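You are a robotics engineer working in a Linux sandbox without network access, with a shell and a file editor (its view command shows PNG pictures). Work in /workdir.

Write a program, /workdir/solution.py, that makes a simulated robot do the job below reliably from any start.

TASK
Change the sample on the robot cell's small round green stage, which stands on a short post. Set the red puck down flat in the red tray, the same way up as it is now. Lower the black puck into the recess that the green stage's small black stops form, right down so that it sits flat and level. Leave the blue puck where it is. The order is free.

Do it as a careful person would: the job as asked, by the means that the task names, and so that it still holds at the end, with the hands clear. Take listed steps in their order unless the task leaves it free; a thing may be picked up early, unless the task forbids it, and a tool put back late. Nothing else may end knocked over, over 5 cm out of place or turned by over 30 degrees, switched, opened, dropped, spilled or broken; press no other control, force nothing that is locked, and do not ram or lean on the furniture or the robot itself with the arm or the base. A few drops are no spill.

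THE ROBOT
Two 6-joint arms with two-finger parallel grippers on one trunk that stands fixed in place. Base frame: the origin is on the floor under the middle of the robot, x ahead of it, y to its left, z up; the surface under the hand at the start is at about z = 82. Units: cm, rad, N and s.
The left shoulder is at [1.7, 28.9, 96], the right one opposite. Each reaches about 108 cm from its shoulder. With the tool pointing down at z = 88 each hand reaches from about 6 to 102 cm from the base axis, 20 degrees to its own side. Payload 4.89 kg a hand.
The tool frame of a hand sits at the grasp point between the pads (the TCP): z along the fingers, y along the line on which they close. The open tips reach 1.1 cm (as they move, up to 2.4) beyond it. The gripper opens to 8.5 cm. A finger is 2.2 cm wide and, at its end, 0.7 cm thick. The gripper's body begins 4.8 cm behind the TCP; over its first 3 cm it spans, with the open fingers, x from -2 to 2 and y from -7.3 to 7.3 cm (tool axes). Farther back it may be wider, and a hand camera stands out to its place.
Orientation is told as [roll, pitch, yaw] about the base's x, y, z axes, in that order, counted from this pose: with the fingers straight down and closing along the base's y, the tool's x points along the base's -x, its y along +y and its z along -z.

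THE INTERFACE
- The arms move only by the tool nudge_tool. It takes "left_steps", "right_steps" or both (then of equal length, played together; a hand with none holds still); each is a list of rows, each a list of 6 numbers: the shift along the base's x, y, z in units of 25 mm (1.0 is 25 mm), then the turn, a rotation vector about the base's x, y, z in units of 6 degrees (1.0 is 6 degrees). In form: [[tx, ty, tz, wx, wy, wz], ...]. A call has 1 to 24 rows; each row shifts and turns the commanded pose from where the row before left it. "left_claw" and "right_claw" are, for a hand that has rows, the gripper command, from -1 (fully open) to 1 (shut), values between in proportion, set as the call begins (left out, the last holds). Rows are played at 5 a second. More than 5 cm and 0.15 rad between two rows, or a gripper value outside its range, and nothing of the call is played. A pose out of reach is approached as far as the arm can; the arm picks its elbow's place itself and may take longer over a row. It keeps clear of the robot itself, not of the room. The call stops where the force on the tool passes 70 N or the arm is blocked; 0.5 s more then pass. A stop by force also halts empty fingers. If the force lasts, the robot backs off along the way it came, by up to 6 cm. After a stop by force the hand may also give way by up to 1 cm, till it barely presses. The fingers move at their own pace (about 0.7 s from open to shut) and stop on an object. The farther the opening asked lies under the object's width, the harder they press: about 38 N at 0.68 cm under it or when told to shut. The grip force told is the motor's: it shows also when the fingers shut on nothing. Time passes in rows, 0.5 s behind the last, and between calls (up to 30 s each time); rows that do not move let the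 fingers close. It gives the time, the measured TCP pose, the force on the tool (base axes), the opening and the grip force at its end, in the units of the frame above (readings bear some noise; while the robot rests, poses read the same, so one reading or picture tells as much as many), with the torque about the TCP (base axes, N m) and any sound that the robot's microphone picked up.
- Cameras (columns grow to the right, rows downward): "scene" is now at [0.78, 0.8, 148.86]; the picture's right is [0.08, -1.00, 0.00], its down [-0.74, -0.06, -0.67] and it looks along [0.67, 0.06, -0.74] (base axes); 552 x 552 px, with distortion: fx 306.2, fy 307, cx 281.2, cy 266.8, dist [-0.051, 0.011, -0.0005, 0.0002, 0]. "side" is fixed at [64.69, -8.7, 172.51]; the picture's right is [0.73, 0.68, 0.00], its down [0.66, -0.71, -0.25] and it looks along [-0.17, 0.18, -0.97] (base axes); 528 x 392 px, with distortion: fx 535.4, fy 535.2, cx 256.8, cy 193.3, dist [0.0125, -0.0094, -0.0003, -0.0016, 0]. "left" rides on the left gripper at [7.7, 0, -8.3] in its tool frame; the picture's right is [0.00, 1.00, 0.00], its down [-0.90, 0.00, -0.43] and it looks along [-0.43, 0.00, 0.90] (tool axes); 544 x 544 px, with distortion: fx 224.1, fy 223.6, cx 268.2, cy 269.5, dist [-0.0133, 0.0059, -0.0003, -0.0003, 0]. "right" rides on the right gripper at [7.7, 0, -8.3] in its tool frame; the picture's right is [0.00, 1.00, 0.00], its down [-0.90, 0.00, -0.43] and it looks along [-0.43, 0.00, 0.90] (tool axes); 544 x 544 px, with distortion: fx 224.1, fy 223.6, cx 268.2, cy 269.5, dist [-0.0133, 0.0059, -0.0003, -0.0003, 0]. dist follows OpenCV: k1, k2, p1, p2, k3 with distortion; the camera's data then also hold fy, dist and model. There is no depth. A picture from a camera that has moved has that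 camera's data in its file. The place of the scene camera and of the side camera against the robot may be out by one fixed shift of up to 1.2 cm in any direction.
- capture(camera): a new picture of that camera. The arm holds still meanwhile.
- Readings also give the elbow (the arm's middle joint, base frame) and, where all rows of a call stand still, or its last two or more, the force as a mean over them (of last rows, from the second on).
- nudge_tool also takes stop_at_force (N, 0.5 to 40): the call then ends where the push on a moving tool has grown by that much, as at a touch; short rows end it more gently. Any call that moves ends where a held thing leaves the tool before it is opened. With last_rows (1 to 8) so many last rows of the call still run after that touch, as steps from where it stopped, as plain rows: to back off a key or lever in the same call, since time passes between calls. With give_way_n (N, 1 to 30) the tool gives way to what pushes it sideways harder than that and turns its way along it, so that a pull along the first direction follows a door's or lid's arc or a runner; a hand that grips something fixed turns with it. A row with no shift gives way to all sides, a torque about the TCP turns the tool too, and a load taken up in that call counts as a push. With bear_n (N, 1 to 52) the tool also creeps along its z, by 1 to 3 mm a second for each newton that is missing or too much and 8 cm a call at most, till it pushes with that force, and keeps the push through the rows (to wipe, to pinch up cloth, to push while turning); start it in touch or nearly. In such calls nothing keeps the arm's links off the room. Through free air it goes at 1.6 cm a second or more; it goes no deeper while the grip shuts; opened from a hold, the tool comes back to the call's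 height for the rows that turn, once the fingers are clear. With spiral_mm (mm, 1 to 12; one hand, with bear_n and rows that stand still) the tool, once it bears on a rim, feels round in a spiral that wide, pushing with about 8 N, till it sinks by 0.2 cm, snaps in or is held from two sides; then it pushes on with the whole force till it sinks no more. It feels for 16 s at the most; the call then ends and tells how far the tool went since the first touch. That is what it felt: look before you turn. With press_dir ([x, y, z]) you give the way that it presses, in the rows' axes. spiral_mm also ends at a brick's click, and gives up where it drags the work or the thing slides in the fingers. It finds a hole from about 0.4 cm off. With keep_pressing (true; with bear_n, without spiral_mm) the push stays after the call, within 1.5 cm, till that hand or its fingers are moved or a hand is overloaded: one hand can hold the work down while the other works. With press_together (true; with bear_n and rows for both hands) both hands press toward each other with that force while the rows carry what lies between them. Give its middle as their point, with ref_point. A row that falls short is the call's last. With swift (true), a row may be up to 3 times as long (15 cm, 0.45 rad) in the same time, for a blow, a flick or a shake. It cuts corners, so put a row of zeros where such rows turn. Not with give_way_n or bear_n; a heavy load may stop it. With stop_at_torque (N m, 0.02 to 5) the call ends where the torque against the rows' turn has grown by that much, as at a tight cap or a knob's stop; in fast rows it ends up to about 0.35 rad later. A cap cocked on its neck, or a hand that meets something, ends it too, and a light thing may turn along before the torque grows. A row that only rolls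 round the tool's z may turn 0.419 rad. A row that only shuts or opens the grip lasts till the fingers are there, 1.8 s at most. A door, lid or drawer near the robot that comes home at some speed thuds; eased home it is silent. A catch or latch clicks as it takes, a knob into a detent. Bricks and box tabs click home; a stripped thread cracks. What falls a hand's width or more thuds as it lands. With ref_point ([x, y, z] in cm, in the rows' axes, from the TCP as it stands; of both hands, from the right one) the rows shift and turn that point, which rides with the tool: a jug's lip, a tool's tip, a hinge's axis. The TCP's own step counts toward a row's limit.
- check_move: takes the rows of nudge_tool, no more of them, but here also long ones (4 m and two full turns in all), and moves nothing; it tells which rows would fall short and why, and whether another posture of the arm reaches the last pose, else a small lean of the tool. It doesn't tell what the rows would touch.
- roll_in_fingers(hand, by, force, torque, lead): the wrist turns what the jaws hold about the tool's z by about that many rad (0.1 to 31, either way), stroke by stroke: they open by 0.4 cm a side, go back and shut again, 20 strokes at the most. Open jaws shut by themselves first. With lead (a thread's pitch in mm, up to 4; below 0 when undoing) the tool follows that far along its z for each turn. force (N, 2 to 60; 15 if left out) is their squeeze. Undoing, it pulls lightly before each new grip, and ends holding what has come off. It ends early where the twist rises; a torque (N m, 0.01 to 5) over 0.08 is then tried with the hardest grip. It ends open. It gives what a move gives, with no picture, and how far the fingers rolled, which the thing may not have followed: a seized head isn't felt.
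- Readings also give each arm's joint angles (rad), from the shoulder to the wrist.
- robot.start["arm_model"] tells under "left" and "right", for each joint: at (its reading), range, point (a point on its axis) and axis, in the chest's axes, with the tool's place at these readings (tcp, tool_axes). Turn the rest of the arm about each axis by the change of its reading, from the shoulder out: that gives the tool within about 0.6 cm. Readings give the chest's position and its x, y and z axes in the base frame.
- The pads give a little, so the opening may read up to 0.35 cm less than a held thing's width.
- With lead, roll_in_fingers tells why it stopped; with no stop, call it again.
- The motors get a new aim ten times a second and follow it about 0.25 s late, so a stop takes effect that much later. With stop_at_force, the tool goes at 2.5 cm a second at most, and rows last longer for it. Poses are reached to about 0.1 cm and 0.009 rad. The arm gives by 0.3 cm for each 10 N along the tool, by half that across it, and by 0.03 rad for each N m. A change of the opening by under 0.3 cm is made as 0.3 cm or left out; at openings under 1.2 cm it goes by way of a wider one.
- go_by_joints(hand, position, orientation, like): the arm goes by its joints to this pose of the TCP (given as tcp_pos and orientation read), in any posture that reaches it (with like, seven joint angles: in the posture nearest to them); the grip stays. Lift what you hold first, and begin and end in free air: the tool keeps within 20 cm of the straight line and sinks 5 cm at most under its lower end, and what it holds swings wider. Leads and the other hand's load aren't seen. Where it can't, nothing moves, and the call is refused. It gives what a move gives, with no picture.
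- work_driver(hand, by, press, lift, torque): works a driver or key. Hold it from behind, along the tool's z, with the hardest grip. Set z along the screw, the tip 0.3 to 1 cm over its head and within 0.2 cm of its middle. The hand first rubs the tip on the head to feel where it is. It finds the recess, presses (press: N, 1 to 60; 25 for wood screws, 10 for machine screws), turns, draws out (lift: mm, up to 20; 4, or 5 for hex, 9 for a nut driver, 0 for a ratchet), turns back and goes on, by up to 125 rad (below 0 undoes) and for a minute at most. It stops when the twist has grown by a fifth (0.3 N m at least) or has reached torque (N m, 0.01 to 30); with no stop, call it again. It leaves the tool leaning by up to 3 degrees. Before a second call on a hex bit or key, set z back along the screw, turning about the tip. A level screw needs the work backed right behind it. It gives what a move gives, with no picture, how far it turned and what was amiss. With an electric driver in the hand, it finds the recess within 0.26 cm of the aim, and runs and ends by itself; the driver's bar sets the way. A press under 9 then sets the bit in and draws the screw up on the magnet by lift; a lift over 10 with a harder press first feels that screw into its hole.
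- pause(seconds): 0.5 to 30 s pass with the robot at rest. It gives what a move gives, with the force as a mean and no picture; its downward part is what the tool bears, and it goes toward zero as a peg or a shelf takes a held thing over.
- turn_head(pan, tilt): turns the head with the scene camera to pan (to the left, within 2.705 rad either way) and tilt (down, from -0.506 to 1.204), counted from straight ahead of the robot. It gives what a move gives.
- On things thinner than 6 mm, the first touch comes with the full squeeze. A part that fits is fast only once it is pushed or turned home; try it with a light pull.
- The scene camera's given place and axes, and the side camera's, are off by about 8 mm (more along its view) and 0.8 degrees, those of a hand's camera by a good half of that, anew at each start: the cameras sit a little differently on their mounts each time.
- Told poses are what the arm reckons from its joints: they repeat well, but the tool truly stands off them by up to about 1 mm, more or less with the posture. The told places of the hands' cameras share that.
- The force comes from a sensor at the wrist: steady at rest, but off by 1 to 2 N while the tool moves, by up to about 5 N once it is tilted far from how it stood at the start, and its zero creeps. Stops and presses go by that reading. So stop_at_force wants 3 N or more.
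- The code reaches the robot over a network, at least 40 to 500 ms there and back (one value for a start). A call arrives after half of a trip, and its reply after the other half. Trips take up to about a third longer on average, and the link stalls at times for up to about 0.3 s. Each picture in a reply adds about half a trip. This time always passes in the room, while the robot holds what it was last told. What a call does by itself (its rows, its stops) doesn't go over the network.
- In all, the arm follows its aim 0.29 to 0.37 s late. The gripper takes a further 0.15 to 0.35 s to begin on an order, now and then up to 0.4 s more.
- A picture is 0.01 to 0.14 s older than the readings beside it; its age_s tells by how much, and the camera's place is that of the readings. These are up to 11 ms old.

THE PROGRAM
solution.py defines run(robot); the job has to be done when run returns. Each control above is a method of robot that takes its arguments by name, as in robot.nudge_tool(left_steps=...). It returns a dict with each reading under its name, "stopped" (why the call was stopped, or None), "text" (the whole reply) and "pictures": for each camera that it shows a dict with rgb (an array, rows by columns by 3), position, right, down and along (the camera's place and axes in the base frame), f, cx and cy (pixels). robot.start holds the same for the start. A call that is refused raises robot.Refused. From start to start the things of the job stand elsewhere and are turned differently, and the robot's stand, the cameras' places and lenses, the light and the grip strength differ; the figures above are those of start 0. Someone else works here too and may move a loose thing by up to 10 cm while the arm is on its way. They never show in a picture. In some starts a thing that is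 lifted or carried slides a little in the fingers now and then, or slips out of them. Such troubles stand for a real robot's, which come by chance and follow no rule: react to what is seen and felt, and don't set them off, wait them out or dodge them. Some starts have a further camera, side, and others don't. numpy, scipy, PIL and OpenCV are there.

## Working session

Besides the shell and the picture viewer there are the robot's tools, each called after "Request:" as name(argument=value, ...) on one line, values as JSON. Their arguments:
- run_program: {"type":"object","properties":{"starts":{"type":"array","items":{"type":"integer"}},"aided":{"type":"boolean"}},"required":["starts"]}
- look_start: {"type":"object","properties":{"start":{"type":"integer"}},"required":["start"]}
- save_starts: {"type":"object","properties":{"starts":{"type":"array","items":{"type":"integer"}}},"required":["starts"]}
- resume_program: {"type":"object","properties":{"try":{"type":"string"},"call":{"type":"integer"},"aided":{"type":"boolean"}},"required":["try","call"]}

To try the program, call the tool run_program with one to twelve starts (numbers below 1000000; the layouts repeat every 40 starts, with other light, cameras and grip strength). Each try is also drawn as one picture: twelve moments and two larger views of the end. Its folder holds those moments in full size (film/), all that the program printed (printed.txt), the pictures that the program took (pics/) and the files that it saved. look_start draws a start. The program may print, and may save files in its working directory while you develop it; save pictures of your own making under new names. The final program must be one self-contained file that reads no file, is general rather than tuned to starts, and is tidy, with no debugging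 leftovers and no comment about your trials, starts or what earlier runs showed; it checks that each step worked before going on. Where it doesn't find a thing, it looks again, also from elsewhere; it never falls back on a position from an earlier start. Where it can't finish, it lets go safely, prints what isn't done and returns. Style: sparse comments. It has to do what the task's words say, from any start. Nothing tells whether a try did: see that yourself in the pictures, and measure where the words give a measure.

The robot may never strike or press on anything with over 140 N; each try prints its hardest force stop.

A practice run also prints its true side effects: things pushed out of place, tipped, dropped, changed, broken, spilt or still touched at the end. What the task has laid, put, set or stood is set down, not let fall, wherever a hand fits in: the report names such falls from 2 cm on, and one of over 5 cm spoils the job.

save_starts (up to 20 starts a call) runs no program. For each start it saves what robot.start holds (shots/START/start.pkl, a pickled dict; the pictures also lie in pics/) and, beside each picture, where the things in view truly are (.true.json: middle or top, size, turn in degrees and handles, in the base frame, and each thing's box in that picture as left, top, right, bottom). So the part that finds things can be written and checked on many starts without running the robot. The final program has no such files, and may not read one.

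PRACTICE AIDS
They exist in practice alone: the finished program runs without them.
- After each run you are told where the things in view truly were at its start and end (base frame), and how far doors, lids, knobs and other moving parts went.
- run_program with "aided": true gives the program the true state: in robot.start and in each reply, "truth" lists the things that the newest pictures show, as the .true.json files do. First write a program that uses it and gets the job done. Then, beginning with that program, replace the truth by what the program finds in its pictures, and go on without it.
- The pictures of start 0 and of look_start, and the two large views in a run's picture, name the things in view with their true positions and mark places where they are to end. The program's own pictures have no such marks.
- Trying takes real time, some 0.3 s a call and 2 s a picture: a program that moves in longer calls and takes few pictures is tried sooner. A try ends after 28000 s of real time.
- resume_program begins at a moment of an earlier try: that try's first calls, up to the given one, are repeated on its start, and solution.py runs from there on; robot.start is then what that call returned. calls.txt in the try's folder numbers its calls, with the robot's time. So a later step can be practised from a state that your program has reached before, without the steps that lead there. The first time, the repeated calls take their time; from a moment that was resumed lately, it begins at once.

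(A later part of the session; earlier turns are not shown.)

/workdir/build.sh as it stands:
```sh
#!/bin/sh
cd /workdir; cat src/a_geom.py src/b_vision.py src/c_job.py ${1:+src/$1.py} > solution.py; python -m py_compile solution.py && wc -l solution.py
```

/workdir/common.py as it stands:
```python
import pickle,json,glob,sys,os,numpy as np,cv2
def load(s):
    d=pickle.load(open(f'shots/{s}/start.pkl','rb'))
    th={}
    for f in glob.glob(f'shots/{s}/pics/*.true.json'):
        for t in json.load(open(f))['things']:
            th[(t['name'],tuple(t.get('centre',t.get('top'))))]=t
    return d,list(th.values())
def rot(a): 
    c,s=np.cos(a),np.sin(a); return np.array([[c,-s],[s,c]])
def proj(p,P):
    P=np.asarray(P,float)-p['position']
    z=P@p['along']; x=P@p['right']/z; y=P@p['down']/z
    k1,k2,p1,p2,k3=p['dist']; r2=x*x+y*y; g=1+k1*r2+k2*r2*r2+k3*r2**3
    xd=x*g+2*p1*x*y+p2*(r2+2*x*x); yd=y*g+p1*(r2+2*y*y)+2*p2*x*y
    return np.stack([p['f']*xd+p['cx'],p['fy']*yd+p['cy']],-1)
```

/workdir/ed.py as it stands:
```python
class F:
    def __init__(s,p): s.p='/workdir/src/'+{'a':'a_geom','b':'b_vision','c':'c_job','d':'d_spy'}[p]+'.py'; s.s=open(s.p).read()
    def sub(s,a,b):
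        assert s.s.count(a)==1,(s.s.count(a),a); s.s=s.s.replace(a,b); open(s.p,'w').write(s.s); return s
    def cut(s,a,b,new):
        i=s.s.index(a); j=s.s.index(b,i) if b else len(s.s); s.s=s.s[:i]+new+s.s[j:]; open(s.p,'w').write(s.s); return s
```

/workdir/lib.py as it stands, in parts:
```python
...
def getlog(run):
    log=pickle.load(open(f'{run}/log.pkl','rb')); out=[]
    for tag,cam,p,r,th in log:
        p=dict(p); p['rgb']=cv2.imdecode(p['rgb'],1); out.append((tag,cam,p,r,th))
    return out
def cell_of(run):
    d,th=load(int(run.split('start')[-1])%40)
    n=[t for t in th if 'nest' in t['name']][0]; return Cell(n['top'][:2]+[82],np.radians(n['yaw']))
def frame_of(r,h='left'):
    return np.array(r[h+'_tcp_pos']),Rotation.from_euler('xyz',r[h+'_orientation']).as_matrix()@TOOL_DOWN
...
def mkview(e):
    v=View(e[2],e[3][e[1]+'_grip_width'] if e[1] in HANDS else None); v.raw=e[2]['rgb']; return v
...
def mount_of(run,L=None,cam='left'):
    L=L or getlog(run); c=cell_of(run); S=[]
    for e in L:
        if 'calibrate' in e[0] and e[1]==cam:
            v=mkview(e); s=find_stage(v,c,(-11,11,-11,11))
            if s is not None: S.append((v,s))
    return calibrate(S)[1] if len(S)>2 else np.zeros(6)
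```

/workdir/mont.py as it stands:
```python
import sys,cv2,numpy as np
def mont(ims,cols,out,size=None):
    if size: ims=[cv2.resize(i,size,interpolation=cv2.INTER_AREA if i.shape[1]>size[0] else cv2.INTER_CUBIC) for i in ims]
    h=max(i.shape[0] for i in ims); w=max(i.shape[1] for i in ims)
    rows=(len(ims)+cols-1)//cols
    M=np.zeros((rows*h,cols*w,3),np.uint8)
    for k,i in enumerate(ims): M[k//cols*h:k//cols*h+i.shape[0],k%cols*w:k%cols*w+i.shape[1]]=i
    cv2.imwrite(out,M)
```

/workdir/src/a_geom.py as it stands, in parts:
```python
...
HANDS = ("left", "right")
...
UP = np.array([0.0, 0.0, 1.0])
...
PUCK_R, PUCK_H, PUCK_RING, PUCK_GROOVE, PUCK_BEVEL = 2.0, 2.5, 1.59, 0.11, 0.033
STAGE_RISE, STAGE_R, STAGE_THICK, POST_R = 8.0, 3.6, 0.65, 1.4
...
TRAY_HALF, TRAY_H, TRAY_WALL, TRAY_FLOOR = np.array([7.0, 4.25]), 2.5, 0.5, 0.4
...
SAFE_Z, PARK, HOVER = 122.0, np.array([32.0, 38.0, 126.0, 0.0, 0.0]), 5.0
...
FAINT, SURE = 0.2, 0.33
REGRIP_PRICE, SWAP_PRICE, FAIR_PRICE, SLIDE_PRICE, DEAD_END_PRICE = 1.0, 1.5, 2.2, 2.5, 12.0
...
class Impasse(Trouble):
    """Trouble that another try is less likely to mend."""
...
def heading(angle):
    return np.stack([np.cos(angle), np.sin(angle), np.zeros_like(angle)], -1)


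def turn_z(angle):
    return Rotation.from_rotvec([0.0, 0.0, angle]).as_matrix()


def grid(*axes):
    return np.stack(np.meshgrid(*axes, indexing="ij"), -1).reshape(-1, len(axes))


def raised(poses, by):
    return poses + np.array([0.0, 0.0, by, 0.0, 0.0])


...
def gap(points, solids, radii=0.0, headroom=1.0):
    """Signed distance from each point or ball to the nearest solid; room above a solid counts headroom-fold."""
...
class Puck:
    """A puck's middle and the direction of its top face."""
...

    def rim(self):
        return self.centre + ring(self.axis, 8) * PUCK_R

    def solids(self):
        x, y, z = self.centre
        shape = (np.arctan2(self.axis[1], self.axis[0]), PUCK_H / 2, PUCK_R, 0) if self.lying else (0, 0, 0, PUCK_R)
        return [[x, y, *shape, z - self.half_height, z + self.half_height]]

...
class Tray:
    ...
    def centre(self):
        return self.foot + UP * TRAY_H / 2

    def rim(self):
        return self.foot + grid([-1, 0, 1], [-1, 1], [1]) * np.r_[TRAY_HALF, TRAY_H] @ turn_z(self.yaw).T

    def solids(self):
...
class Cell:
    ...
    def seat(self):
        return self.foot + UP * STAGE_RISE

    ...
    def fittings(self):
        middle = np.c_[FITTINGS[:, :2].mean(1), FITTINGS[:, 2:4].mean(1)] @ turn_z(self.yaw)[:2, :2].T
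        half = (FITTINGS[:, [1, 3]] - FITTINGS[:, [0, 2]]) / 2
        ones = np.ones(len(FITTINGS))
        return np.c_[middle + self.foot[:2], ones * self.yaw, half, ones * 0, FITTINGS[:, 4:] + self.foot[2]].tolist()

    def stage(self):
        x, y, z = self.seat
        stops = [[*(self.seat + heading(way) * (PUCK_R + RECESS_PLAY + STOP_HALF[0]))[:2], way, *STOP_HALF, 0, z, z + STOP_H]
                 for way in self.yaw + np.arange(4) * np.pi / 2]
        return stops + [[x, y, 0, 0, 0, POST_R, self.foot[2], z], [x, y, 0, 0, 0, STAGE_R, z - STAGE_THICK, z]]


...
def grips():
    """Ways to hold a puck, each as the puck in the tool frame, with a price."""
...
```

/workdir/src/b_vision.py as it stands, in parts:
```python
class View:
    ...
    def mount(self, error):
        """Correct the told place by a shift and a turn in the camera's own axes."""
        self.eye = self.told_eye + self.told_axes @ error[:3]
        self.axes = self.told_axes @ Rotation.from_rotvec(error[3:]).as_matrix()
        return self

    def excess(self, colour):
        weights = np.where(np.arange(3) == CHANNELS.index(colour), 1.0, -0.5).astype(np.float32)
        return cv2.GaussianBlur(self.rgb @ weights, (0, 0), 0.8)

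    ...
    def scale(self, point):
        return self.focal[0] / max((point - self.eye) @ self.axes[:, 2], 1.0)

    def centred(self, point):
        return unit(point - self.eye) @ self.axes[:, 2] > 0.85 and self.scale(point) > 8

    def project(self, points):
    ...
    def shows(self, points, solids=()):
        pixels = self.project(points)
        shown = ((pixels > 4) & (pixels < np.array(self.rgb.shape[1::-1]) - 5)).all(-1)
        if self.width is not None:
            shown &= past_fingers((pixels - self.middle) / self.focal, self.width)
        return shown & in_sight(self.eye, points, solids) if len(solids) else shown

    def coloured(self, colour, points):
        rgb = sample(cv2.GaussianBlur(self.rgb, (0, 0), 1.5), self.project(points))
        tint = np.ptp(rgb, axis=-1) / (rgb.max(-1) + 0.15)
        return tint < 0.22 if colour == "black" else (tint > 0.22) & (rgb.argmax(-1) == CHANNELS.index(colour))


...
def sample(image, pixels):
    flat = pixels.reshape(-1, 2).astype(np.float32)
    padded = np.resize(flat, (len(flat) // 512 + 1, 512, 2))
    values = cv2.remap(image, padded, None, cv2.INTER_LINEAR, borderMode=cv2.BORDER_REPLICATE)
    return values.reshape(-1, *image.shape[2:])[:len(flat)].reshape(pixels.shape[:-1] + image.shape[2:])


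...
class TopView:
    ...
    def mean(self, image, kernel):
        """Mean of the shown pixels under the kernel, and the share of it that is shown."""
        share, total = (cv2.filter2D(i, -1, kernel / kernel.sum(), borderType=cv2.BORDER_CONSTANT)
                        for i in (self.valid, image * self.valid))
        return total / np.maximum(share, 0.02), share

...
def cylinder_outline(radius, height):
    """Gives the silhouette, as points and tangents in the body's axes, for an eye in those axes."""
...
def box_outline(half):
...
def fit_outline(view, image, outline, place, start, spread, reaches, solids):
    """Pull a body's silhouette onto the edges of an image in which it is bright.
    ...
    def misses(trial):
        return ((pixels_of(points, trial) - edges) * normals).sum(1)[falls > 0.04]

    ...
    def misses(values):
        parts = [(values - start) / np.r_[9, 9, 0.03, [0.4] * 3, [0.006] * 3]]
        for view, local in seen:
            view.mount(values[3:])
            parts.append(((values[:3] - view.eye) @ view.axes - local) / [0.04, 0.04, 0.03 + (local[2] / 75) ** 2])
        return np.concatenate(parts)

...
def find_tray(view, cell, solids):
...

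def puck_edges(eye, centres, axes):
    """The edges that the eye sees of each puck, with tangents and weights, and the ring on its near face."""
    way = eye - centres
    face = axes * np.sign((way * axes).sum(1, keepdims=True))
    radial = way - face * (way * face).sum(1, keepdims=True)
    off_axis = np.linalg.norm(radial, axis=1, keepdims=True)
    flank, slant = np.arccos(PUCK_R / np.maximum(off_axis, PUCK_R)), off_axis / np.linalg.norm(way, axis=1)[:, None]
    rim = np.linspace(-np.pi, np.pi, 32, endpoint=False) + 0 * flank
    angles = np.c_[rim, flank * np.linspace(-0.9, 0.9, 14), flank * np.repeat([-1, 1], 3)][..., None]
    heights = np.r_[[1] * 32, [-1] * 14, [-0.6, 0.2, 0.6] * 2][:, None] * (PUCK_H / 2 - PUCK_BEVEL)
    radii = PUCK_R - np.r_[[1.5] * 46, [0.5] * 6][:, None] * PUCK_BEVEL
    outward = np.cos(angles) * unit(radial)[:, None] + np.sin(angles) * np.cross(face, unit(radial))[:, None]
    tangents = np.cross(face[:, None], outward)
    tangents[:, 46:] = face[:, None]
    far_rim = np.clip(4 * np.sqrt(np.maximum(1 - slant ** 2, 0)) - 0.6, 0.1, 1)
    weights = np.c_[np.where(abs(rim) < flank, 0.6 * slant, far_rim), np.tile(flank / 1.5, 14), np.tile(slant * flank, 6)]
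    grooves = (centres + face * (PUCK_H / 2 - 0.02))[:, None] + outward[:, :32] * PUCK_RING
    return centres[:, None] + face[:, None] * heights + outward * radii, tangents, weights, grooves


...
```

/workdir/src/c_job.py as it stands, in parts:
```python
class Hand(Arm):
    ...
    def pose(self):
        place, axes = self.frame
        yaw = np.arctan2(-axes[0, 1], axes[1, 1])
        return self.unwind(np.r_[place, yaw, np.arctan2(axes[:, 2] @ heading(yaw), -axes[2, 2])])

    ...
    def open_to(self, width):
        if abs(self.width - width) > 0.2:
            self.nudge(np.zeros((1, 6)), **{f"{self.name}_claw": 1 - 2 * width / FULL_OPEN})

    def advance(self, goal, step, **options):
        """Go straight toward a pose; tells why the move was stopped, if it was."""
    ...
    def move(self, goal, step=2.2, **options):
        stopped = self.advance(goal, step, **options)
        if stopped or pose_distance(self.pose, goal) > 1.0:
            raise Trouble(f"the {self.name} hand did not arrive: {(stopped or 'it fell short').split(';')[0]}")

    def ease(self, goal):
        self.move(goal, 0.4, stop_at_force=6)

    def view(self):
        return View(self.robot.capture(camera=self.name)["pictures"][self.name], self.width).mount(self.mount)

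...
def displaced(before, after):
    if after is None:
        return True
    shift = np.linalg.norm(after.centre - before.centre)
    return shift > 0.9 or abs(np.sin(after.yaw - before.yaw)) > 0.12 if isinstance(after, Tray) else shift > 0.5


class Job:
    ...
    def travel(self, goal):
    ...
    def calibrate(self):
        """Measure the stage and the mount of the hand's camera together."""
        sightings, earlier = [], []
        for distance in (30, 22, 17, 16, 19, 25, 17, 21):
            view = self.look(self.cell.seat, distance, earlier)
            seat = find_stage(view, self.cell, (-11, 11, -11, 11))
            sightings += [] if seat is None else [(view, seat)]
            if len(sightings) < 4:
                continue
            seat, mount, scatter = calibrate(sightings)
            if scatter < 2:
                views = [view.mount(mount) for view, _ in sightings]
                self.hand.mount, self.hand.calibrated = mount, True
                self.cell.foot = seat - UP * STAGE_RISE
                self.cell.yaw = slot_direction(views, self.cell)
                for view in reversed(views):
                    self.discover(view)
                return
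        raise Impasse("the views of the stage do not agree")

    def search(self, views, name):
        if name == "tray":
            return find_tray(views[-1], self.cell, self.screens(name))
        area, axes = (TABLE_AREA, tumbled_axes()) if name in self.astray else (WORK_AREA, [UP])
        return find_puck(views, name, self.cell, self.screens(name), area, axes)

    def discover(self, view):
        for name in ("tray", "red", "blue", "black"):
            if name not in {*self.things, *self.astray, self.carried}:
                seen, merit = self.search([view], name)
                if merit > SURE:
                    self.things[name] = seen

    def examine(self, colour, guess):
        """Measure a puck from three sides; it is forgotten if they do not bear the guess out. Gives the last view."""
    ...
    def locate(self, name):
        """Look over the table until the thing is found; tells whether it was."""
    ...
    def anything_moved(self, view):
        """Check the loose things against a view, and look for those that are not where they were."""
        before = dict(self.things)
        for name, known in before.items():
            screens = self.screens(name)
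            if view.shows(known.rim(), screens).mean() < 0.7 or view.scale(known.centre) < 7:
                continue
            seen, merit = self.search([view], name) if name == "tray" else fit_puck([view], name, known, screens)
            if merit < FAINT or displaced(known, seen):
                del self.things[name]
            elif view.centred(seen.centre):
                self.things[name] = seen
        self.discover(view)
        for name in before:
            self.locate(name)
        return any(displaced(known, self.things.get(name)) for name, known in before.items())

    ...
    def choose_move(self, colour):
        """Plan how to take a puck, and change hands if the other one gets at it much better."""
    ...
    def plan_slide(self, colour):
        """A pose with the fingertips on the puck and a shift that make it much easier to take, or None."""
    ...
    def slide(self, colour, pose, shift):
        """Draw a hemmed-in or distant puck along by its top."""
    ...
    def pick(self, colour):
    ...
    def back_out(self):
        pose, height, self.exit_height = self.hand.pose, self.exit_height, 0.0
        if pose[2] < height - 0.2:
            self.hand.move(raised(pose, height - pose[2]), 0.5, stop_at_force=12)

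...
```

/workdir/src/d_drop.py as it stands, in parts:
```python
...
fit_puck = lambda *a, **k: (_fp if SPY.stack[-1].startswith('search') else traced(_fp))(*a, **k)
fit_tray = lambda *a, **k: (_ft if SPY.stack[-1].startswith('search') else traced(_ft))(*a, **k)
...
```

```bash
cd /workdir && python - <<'E'
from ed import F
b=F('b')
b.sub("""    reaches are the search lengths. Gives the values and the share of the silhouette on an edge.
""","""    reaches are the search lengths. Gives the values, the share of the silhouette that lies on an
    edge and the share that is in sight.
""")
b.sub("            return values, 0.0\n","            return values, 0.0, 0.0\n")
b.sub("    return values, (abs(misses(values)) < 1.3).sum() / max(shown.sum(), 0.5 * len(shown))","    return values, (abs(misses(values)) < 1.3).sum() / len(shown), shown.mean()")
b.cut("        seat, support = fit_outline(","            return seat\n","""        seat, met, shown = fit_outline(view, view.excess("green"), cylinder_outline(STAGE_R, STAGE_THICK),
                                       lambda values: (values - UP * STAGE_THICK / 2, np.eye(3)), guess, [2, 2, 0.7],
                                       (1.0, 0.8, 0.5, 0.2), Puck(guess + UP * PUCK_H / 2).solids())
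        if met > 0.65 * max(shown, 0.5) and abs(seat[2] - guess[2]) < 2.5:
""")
b.cut("def fit_tray(","def find_tray(",'''def fit_tray(view, guess, solids):
    values, red = np.r_[guess.centre[:2], guess.yaw], view.image("red")
    # The first, coarse pass is blind to edges within the red.
    for image, reaches in ((np.minimum(red, 0.48), (2.0, 1.0)), (red, (0.5, 0.25))):
        values, met, shown = fit_outline(view, image, box_outline(np.r_[TRAY_HALF, TRAY_H / 2] - 0.05),
                                         lambda trial: (np.r_[trial[:2], guess.centre[2]], turn_z(trial[2])),
                                         values, [2, 2, 0.3], reaches, solids)
    return Tray(np.r_[values[:2], guess.foot[2]], values[2]), met / max(shown, 0.85) - 0.25


''')
E
cat > t22.py <<'E'
from lib import *
rows=[]
for run in sorted(glob.glob('runs/02[45]*')):
    L=getlog(run); c=cell_of(run); m={h:mount_of(run,L,h) for h in HANDS}
    for i,e in enumerate(L):
        T=[t for t in e[4] or [] if 'tray' in t['name'] and 'centre' in t]
        if not T or 'find_cell' in e[0]: continue
        T=Tray(T[0]['centre'][:2]+[82],np.radians(T[0]['yaw'])); v=mkview(e).mount(m[e[1]])
        S=c.fittings()+c.stage()+[s for t in e[4] if 'workp' in t['name'] for s in Puck(t['centre']).solids()]
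        chk=v.shows(T.rim(),S).mean()>.7 and v.scale(T.centre)>=7; t,me=find_tray(v,c,S); err=np.linalg.norm(t.foot-T.foot) if t else 9
        rows.append((chk,me,err))
        if me>.33 and err>.6 or chk and (me<.2 or err>.9): print(run[5:],i,e[0][-14:],chk,'%.2f %.2f sc %.0f'%(me,err,v.scale(T.centre)),v.centred(T.centre))
B=np.array(rows); ok=B[:,1]>.33; print(ok.sum(),np.median(B[ok,2]))
E
python t22.py
```

```text
024_start224 24 in_place:black True 0.16 0.64 sc 7 False
024_start225 5 d/approach:red True 0.43 0.75 sc 7 False
024_start225 6 d/approach:red True 0.43 0.74 sc 7 False
024_start226 22 /in_place:red True 0.17 0.34 sc 14 True
024_start233 25 /in_place:red True 0.17 0.16 sc 15 True
024_start234 2 /calibrate False 0.52 0.61 sc 7 False
024_start234 8  True 0.16 0.15 sc 18 True
024_start235 27 in_place:black True 0.34 0.63 sc 7 False
025_start200 57 /in_place:red True 0.17 0.45 sc 15 True
025_start231 12 h:red/plan:red True 0.16 0.77 sc 15 True
025_start231 18 h:red/plan:red True 0.20 0.06 sc 12 False
025_start231 79 anything_moved True 0.15 0.06 sc 12 False
025_start231 90 ack/plan:black True 0.19 0.40 sc 10 False
025_start231 98 ack/plan:black True 0.17 0.37 sc 10 False
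025_start231 132 /in_place:red True 0.23 3.96 sc 12 True
188 0.173082906386674
```

```bash
cd /workdir && cat > t24.py <<'E'
from lib import *
for run in sorted(glob.glob('runs/02[45]*')):
    L=getlog(run); c=cell_of(run); m={h:mount_of(run,L,h) for h in HANDS}; out=[]; o2=[]
    for i,e in enumerate(L):
        T=[t for t in e[4] or [] if 'tray' in t['name'] and 'centre' in t]
        if not T or not (e[0].endswith('carry') or 'calib' in e[0]): continue
        T=Tray(T[0]['centre'][:2]+[82],np.radians(T[0]['yaw'])); v=mkview(e).mount(m[e[1]])
        S=c.fittings()+c.stage()+[s for t in e[4] if 'workp' in t['name'] for s in Puck(t['centre']).solids()]
        if 'calib' in e[0]: o2.append('%.2f'%find_tray(v,c,S)[1]); continue
        if np.linalg.norm((frame_of(e[3],e[1])[0]-T.foot)[:2])>6: continue
        out.append('%d rim %.2f m %.2f'%(i,v.shows(T.rim(),S).mean(),find_tray(v,c,S)[1]))
    print(run[5:],*o2,'|',*out)
E
python t24.py
```

```text
024_start224 0.38 0.32 0.52 0.42 | 6 rim 0.50 m 0.31
024_start225 0.44 0.51 0.41 0.34 | 7 rim 0.67 m 0.23
024_start226 0.42 0.25 0.25 0.49 | 6 rim 0.67 m 0.22
024_start227 0.35 0.32 0.26 0.09 | 6 rim 0.50 m 0.32
024_start228 0.33 0.25 0.34 0.34 | 12 rim 0.50 m 0.28
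024_start229 0.39 0.45 0.42 0.49 | 6 rim 0.67 m 0.23
024_start230 0.44 0.40 0.23 0.30 | 6 rim 0.67 m 0.24
024_start231 0.41 0.23 0.43 0.28 | 6 rim 0.50 m 0.22
024_start232 0.42 0.45 0.52 0.42 | 6 rim 0.50 m 0.26
024_start233 0.35 0.44 0.47 0.09 | 21 rim 0.50 m 0.04
024_start234 0.42 0.52 0.49 0.00 | 37 rim 0.67 m 0.23
024_start235 0.42 0.35 0.19 0.33 | 6 rim 0.67 m 0.27
025_start200 0.47 0.39 0.34 0.32 | 28 rim 0.50 m 0.28
025_start231 0.32 0.24 0.38 0.30 | 37 rim 0.50 m 0.19 134 rim 0.33 m 0.31 135 rim 0.33 m 0.23 136 rim 0.33 m 0.31 137 rim 0.33 m 0.30 138 rim 0.33 m 0.23 139 rim 0.33 m 0.24 140 rim 0.33 m 0.27 141 rim 0.33 m 0.24 142 rim 0.33 m 0.24 143 rim 0.33 m 0.31 144 rim 0.33 m 0.28 145 rim 0.33 m 0.28 146 rim 0.33 m 0.28 147 rim 0.33 m 0.26 148 rim 0.33 m 0.30 149 rim 0.33 m 0.30
```

```bash
cd /workdir && python - <<'E'
from ed import F
a=F('a')
a.sub('''    def rim(self):
        return self.foot + grid([-1, 0, 1], [-1, 1], [1]) * np.r_[TRAY_HALF, TRAY_H] @ turn_z(self.yaw).T
''','''    def border(self, margin, height):
        square = np.r_[grid(np.linspace(-1, 1, 14), [-1, 1], [1]), grid([-1, 1], np.linspace(-0.8, 0.8, 8), [1])]
        return self.foot + square * np.r_[TRAY_HALF + margin, height] @ turn_z(self.yaw).T
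''')
F('b').sub('def puck_edges(','''def tray_stays(view, tray, solids):
    """Whether red shows just within the tray's rim and not just beside it, as far as those are in sight."""
    within, beside = tray.border(-0.7, TRAY_H), tray.border(1.0, 0.0)
    screens = np.array(solids + tray.solids()) + [0, 0, 0, 0, 0, 0.5, 0, 0]
    pale = view.shows(within, screens[:len(solids)]) & ~view.coloured("red", within)
    return pale.sum() + (view.shows(beside, screens) & view.coloured("red", beside)).sum() < 5


def puck_edges(''')
E
cat > t24.py <<'E'
from lib import *
R=[]
for run in sorted(glob.glob('runs/02[45]*')):
    L=getlog(run); c=cell_of(run); m={h:mount_of(run,L,h) for h in HANDS}; out=[]; fa=[]
    for i,e in enumerate(L[:133]):
        T=[t for t in e[4] or [] if 'tray' in t['name'] and 'centre' in t]
        if not T or 'find_cell' in e[0]: continue
        T=Tray(T[0]['centre'][:2]+[82],np.radians(T[0]['yaw'])); v=mkview(e).mount(m[e[1]])
        S=c.fittings()+c.stage()+[s for t in e[4] if 'workp' in t['name'] for s in Puck(t['centre']).solids()]
        if not tray_stays(v,Tray(T.foot+[.15,.15,0],T.yaw),S): fa.append(f'{i}{e[0][-6:]}')
        if e[0].endswith('carry') and np.linalg.norm((frame_of(e[3],e[1])[0]-T.foot)[:2])<6:
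            out.append([sum(not tray_stays(v,Tray(T.foot+heading(T.yaw+a)*d,T.yaw),S) for a in np.arange(8)*np.pi/4) for d in (1,1.5,2,3,5,9)])
    print(run[5:],len(L),out,'false',*fa)
E
python t24.py
```

```text
024_start224 26 [[5, 8, 8, 8, 8, 8]] false
024_start225 26 [[4, 8, 8, 8, 8, 8]] false
024_start226 28 [[3, 8, 8, 8, 8, 8]] false
024_start227 25 [[3, 8, 8, 8, 8, 8]] false
024_start228 39 [[5, 8, 8, 8, 8, 8]] false
024_start229 25 [[4, 8, 8, 8, 8, 8]] false
024_start230 25 [[2, 8, 8, 8, 8, 8]] false
024_start231 19 [[5, 8, 8, 8, 8, 8]] false 4ibrate 5ch:red
024_start232 25 [[3, 8, 8, 8, 8, 8]] false
024_start233 40 [[5, 6, 5, 4, 6, 8]] false 14/carry
024_start234 56 [[3, 8, 8, 8, 8, 8]] false 26ce:red
024_start235 28 [[3, 8, 8, 8, 8, 8]] false
025_start200 61 [[5, 8, 8, 8, 8, 8]] false
025_start231 153 [[5, 8, 8, 8, 8, 8]] false 4ibrate 5ch:red 45:black 49:black 50:black 53:black 56:black 57:black 68:black 72:black 73:black 79_moved 84:black 86:black 87:black 90:black 98:black 104:black 111:black 113:black 115:black
```

```bash
cd /workdir && python - <<'E'
from ed import F
F('b').cut('''    pale = view.shows(within''','def puck_edges(','''    inner, outer = (sample(view.image("red"), view.project(points)) for points in (within, beside))
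    return (inner[view.shows(within, screens[:len(solids)])] < 0.3).sum() + (outer[view.shows(beside, screens)] > 0.38).sum() < 5


''')
c=F('c')
c.cut('''            if view.shows(known.rim(), screens).mean() < 0.7''','''        self.discover(view)
        for name in before''','''            if name == "tray":
                if not tray_stays(view, known, screens):
                    del self.things[name]
            elif view.shows(known.rim(), screens).mean() > 0.7 and view.scale(known.centre) > 7:
                seen, merit = fit_puck([view], name, known, screens)
                if merit < FAINT or displaced(known, seen):
                    del self.things[name]
                elif view.centred(seen.centre):
                    self.things[name] = seen
''')
E
python t24.py
```

```text
024_start224 26 [[3, 8, 8, 8, 8, 8]] false 22:black
024_start225 26 [[3, 8, 8, 8, 8, 8]] false
024_start226 28 [[4, 8, 8, 8, 8, 8]] false
024_start227 25 [[3, 8, 8, 8, 8, 8]] false
024_start228 39 [[3, 8, 8, 8, 8, 8]] false
024_start229 25 [[3, 8, 8, 8, 8, 8]] false
024_start230 25 [[2, 8, 8, 8, 8, 8]] false 16:black
024_start231 19 [[4, 8, 8, 8, 8, 8]] false 4ibrate
024_start232 25 [[3, 8, 8, 8, 8, 8]] false
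024_start233 40 [[3, 5, 4, 3, 4, 7]] false 14/carry 17ce:red
024_start234 56 [[3, 8, 8, 8, 8, 8]] false 26ce:red
024_start235 28 [[4, 8, 8, 8, 8, 8]] false 13/carry 14h_down 15h_down 16:black
025_start200 61 [[3, 8, 8, 8, 8, 8]] false
025_start231 153 [[4, 8, 8, 8, 8, 8]] false 45:black 49:black 50:black 53:black 56:black 57:black 68:black 72:black 73:black 79_moved 84:black 86:black 87:black 90:black 98:black 104:black 111:black 113:black 115:black
```

```bash
cd /workdir && python - <<'E'
from ed import F
F('a').sub('CHANNELS = (','THINGS = ("tray", "red", "blue", "black")\nCHANNELS = (')
c=F('c')
c.sub('for name in ("tray", "red", "blue", "black"):','for name in THINGS:')
c.sub('''        for name in before:
            self.locate(name)''','''        for name in sorted(before, key=THINGS.index):
            self.locate(name)''')
c.cut('''        if move.price > SLIDE_PRICE and self.things''','''        return move

    def approach''','')
c.sub('''        self.locate("blue")
''','''        self.locate("tray")
        self.locate("blue")
''')
c.sub('''            move = self.choose_move(colour)
''','''            move = self.choose_move(colour)
            if move.price > SLIDE_PRICE and (stroke := self.plan_slide(colour)):
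                self.slide(colour, *stroke)
                continue
            if np.isinf(move.price):
                del self.things[colour]
                raise Impasse(f"no hand can get at the {colour} puck")
''')
c.cut('''        hand, puck, solids = self.hand, self.things[colour], self.solids(colour)
        shifts''','''        holds, prices = zip(*grips())
        takes''','''        hand, puck, solids = self.hand, self.things[colour], self.solids(colour)
        if puck.tilt > 0.2:
            return None
        walls = [[*solid[:6], 0, 999] for solid in solids if solid[6] < puck.centre[2] < solid[7] + 1.0]
        shifts = np.concatenate([heading(self.cell.yaw + np.arange(16) * np.pi / 8) * by for by in (2.0, 4.0, 7.0)])
        room = gap(puck.centre + shifts[:, None] * np.linspace(0.1, 1, 10)[:, None], walls, PUCK_R)
        shifts = np.r_[np.zeros((1, 3)), shifts[room.min(1) > -0.15]]
''')
c.cut('''    def slide(self''','''    def pick(self''','''    def slide(self, colour, pose, shift):
        """Draw a hemmed-in or distant puck along by its top."""
        self.opening = 0.0
        self.hand.open_to(self.opening)
        self.travel(raised(pose, HOVER))
        if self.anything_moved(self.hand.view()):
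            return
        self.travel(raised(pose, HOVER))
        self.exit_height, puck = pose[2] + HOVER, self.things.pop(colour)
        self.hand.ease(raised(pose, 0.8))
        self.hand.advance(raised(pose, -0.5), 0.15, stop_at_force=4)
        self.hand.advance(self.hand.pose + shift, 0.3, bear_n=8, press_dir=[0, 0, -1])
        self.back_out()
        self.examine(colour, Puck(puck.centre + shift[:3], puck.axis))

''')
c.sub('''        self.exit_height = self.hand.pose[2]
        # A puck that''','''        self.exit_height = self.hand.pose[2]
        self.snags.append(raised(self.hand.pose, -HOVER))
        # A puck that''')
c.sub('''        self.set_down.add(colour)
        self.back_out()
''','''        self.set_down.add(colour)
        self.back_out()
        self.snags.clear()
''')
c.sub('''                self.hand.open_to(self.opening)
            self.back_out()

    def let_go''','''                self.hand.open_to(self.opening)
            self.back_out()
            if self.snags and self.things.pop("tray", None):
                self.locate("tray")

    def let_go''')
E
grep -n "def displaced" -A7 src/c_job.py; ./build.sh d_spy
```

```text
77:def displaced(before, after):
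78-    if after is None:
79-        return True
80-    shift = np.linalg.norm(after.centre - before.centre)
81-    return shift > 0.9 or abs(np.sin(after.yaw - before.yaw)) > 0.12 if isinstance(after, Tray) else shift > 0.5
82-
83-
84-class Job:
1464 solution.py
```

```bash
cd /workdir && python - <<'E'
from ed import F
F('c').sub("np.linspace(0.1, 1, 10)[:, None], walls","np.linspace(0, 1, 11)[:, None], walls").sub("shifts[room.min(1) > -0.15]]","shifts[room.min(1) > min(room[0, 0], 0) - 0.15]]")
E
./build.sh d_spy
```

```text
1464 solution.py
```

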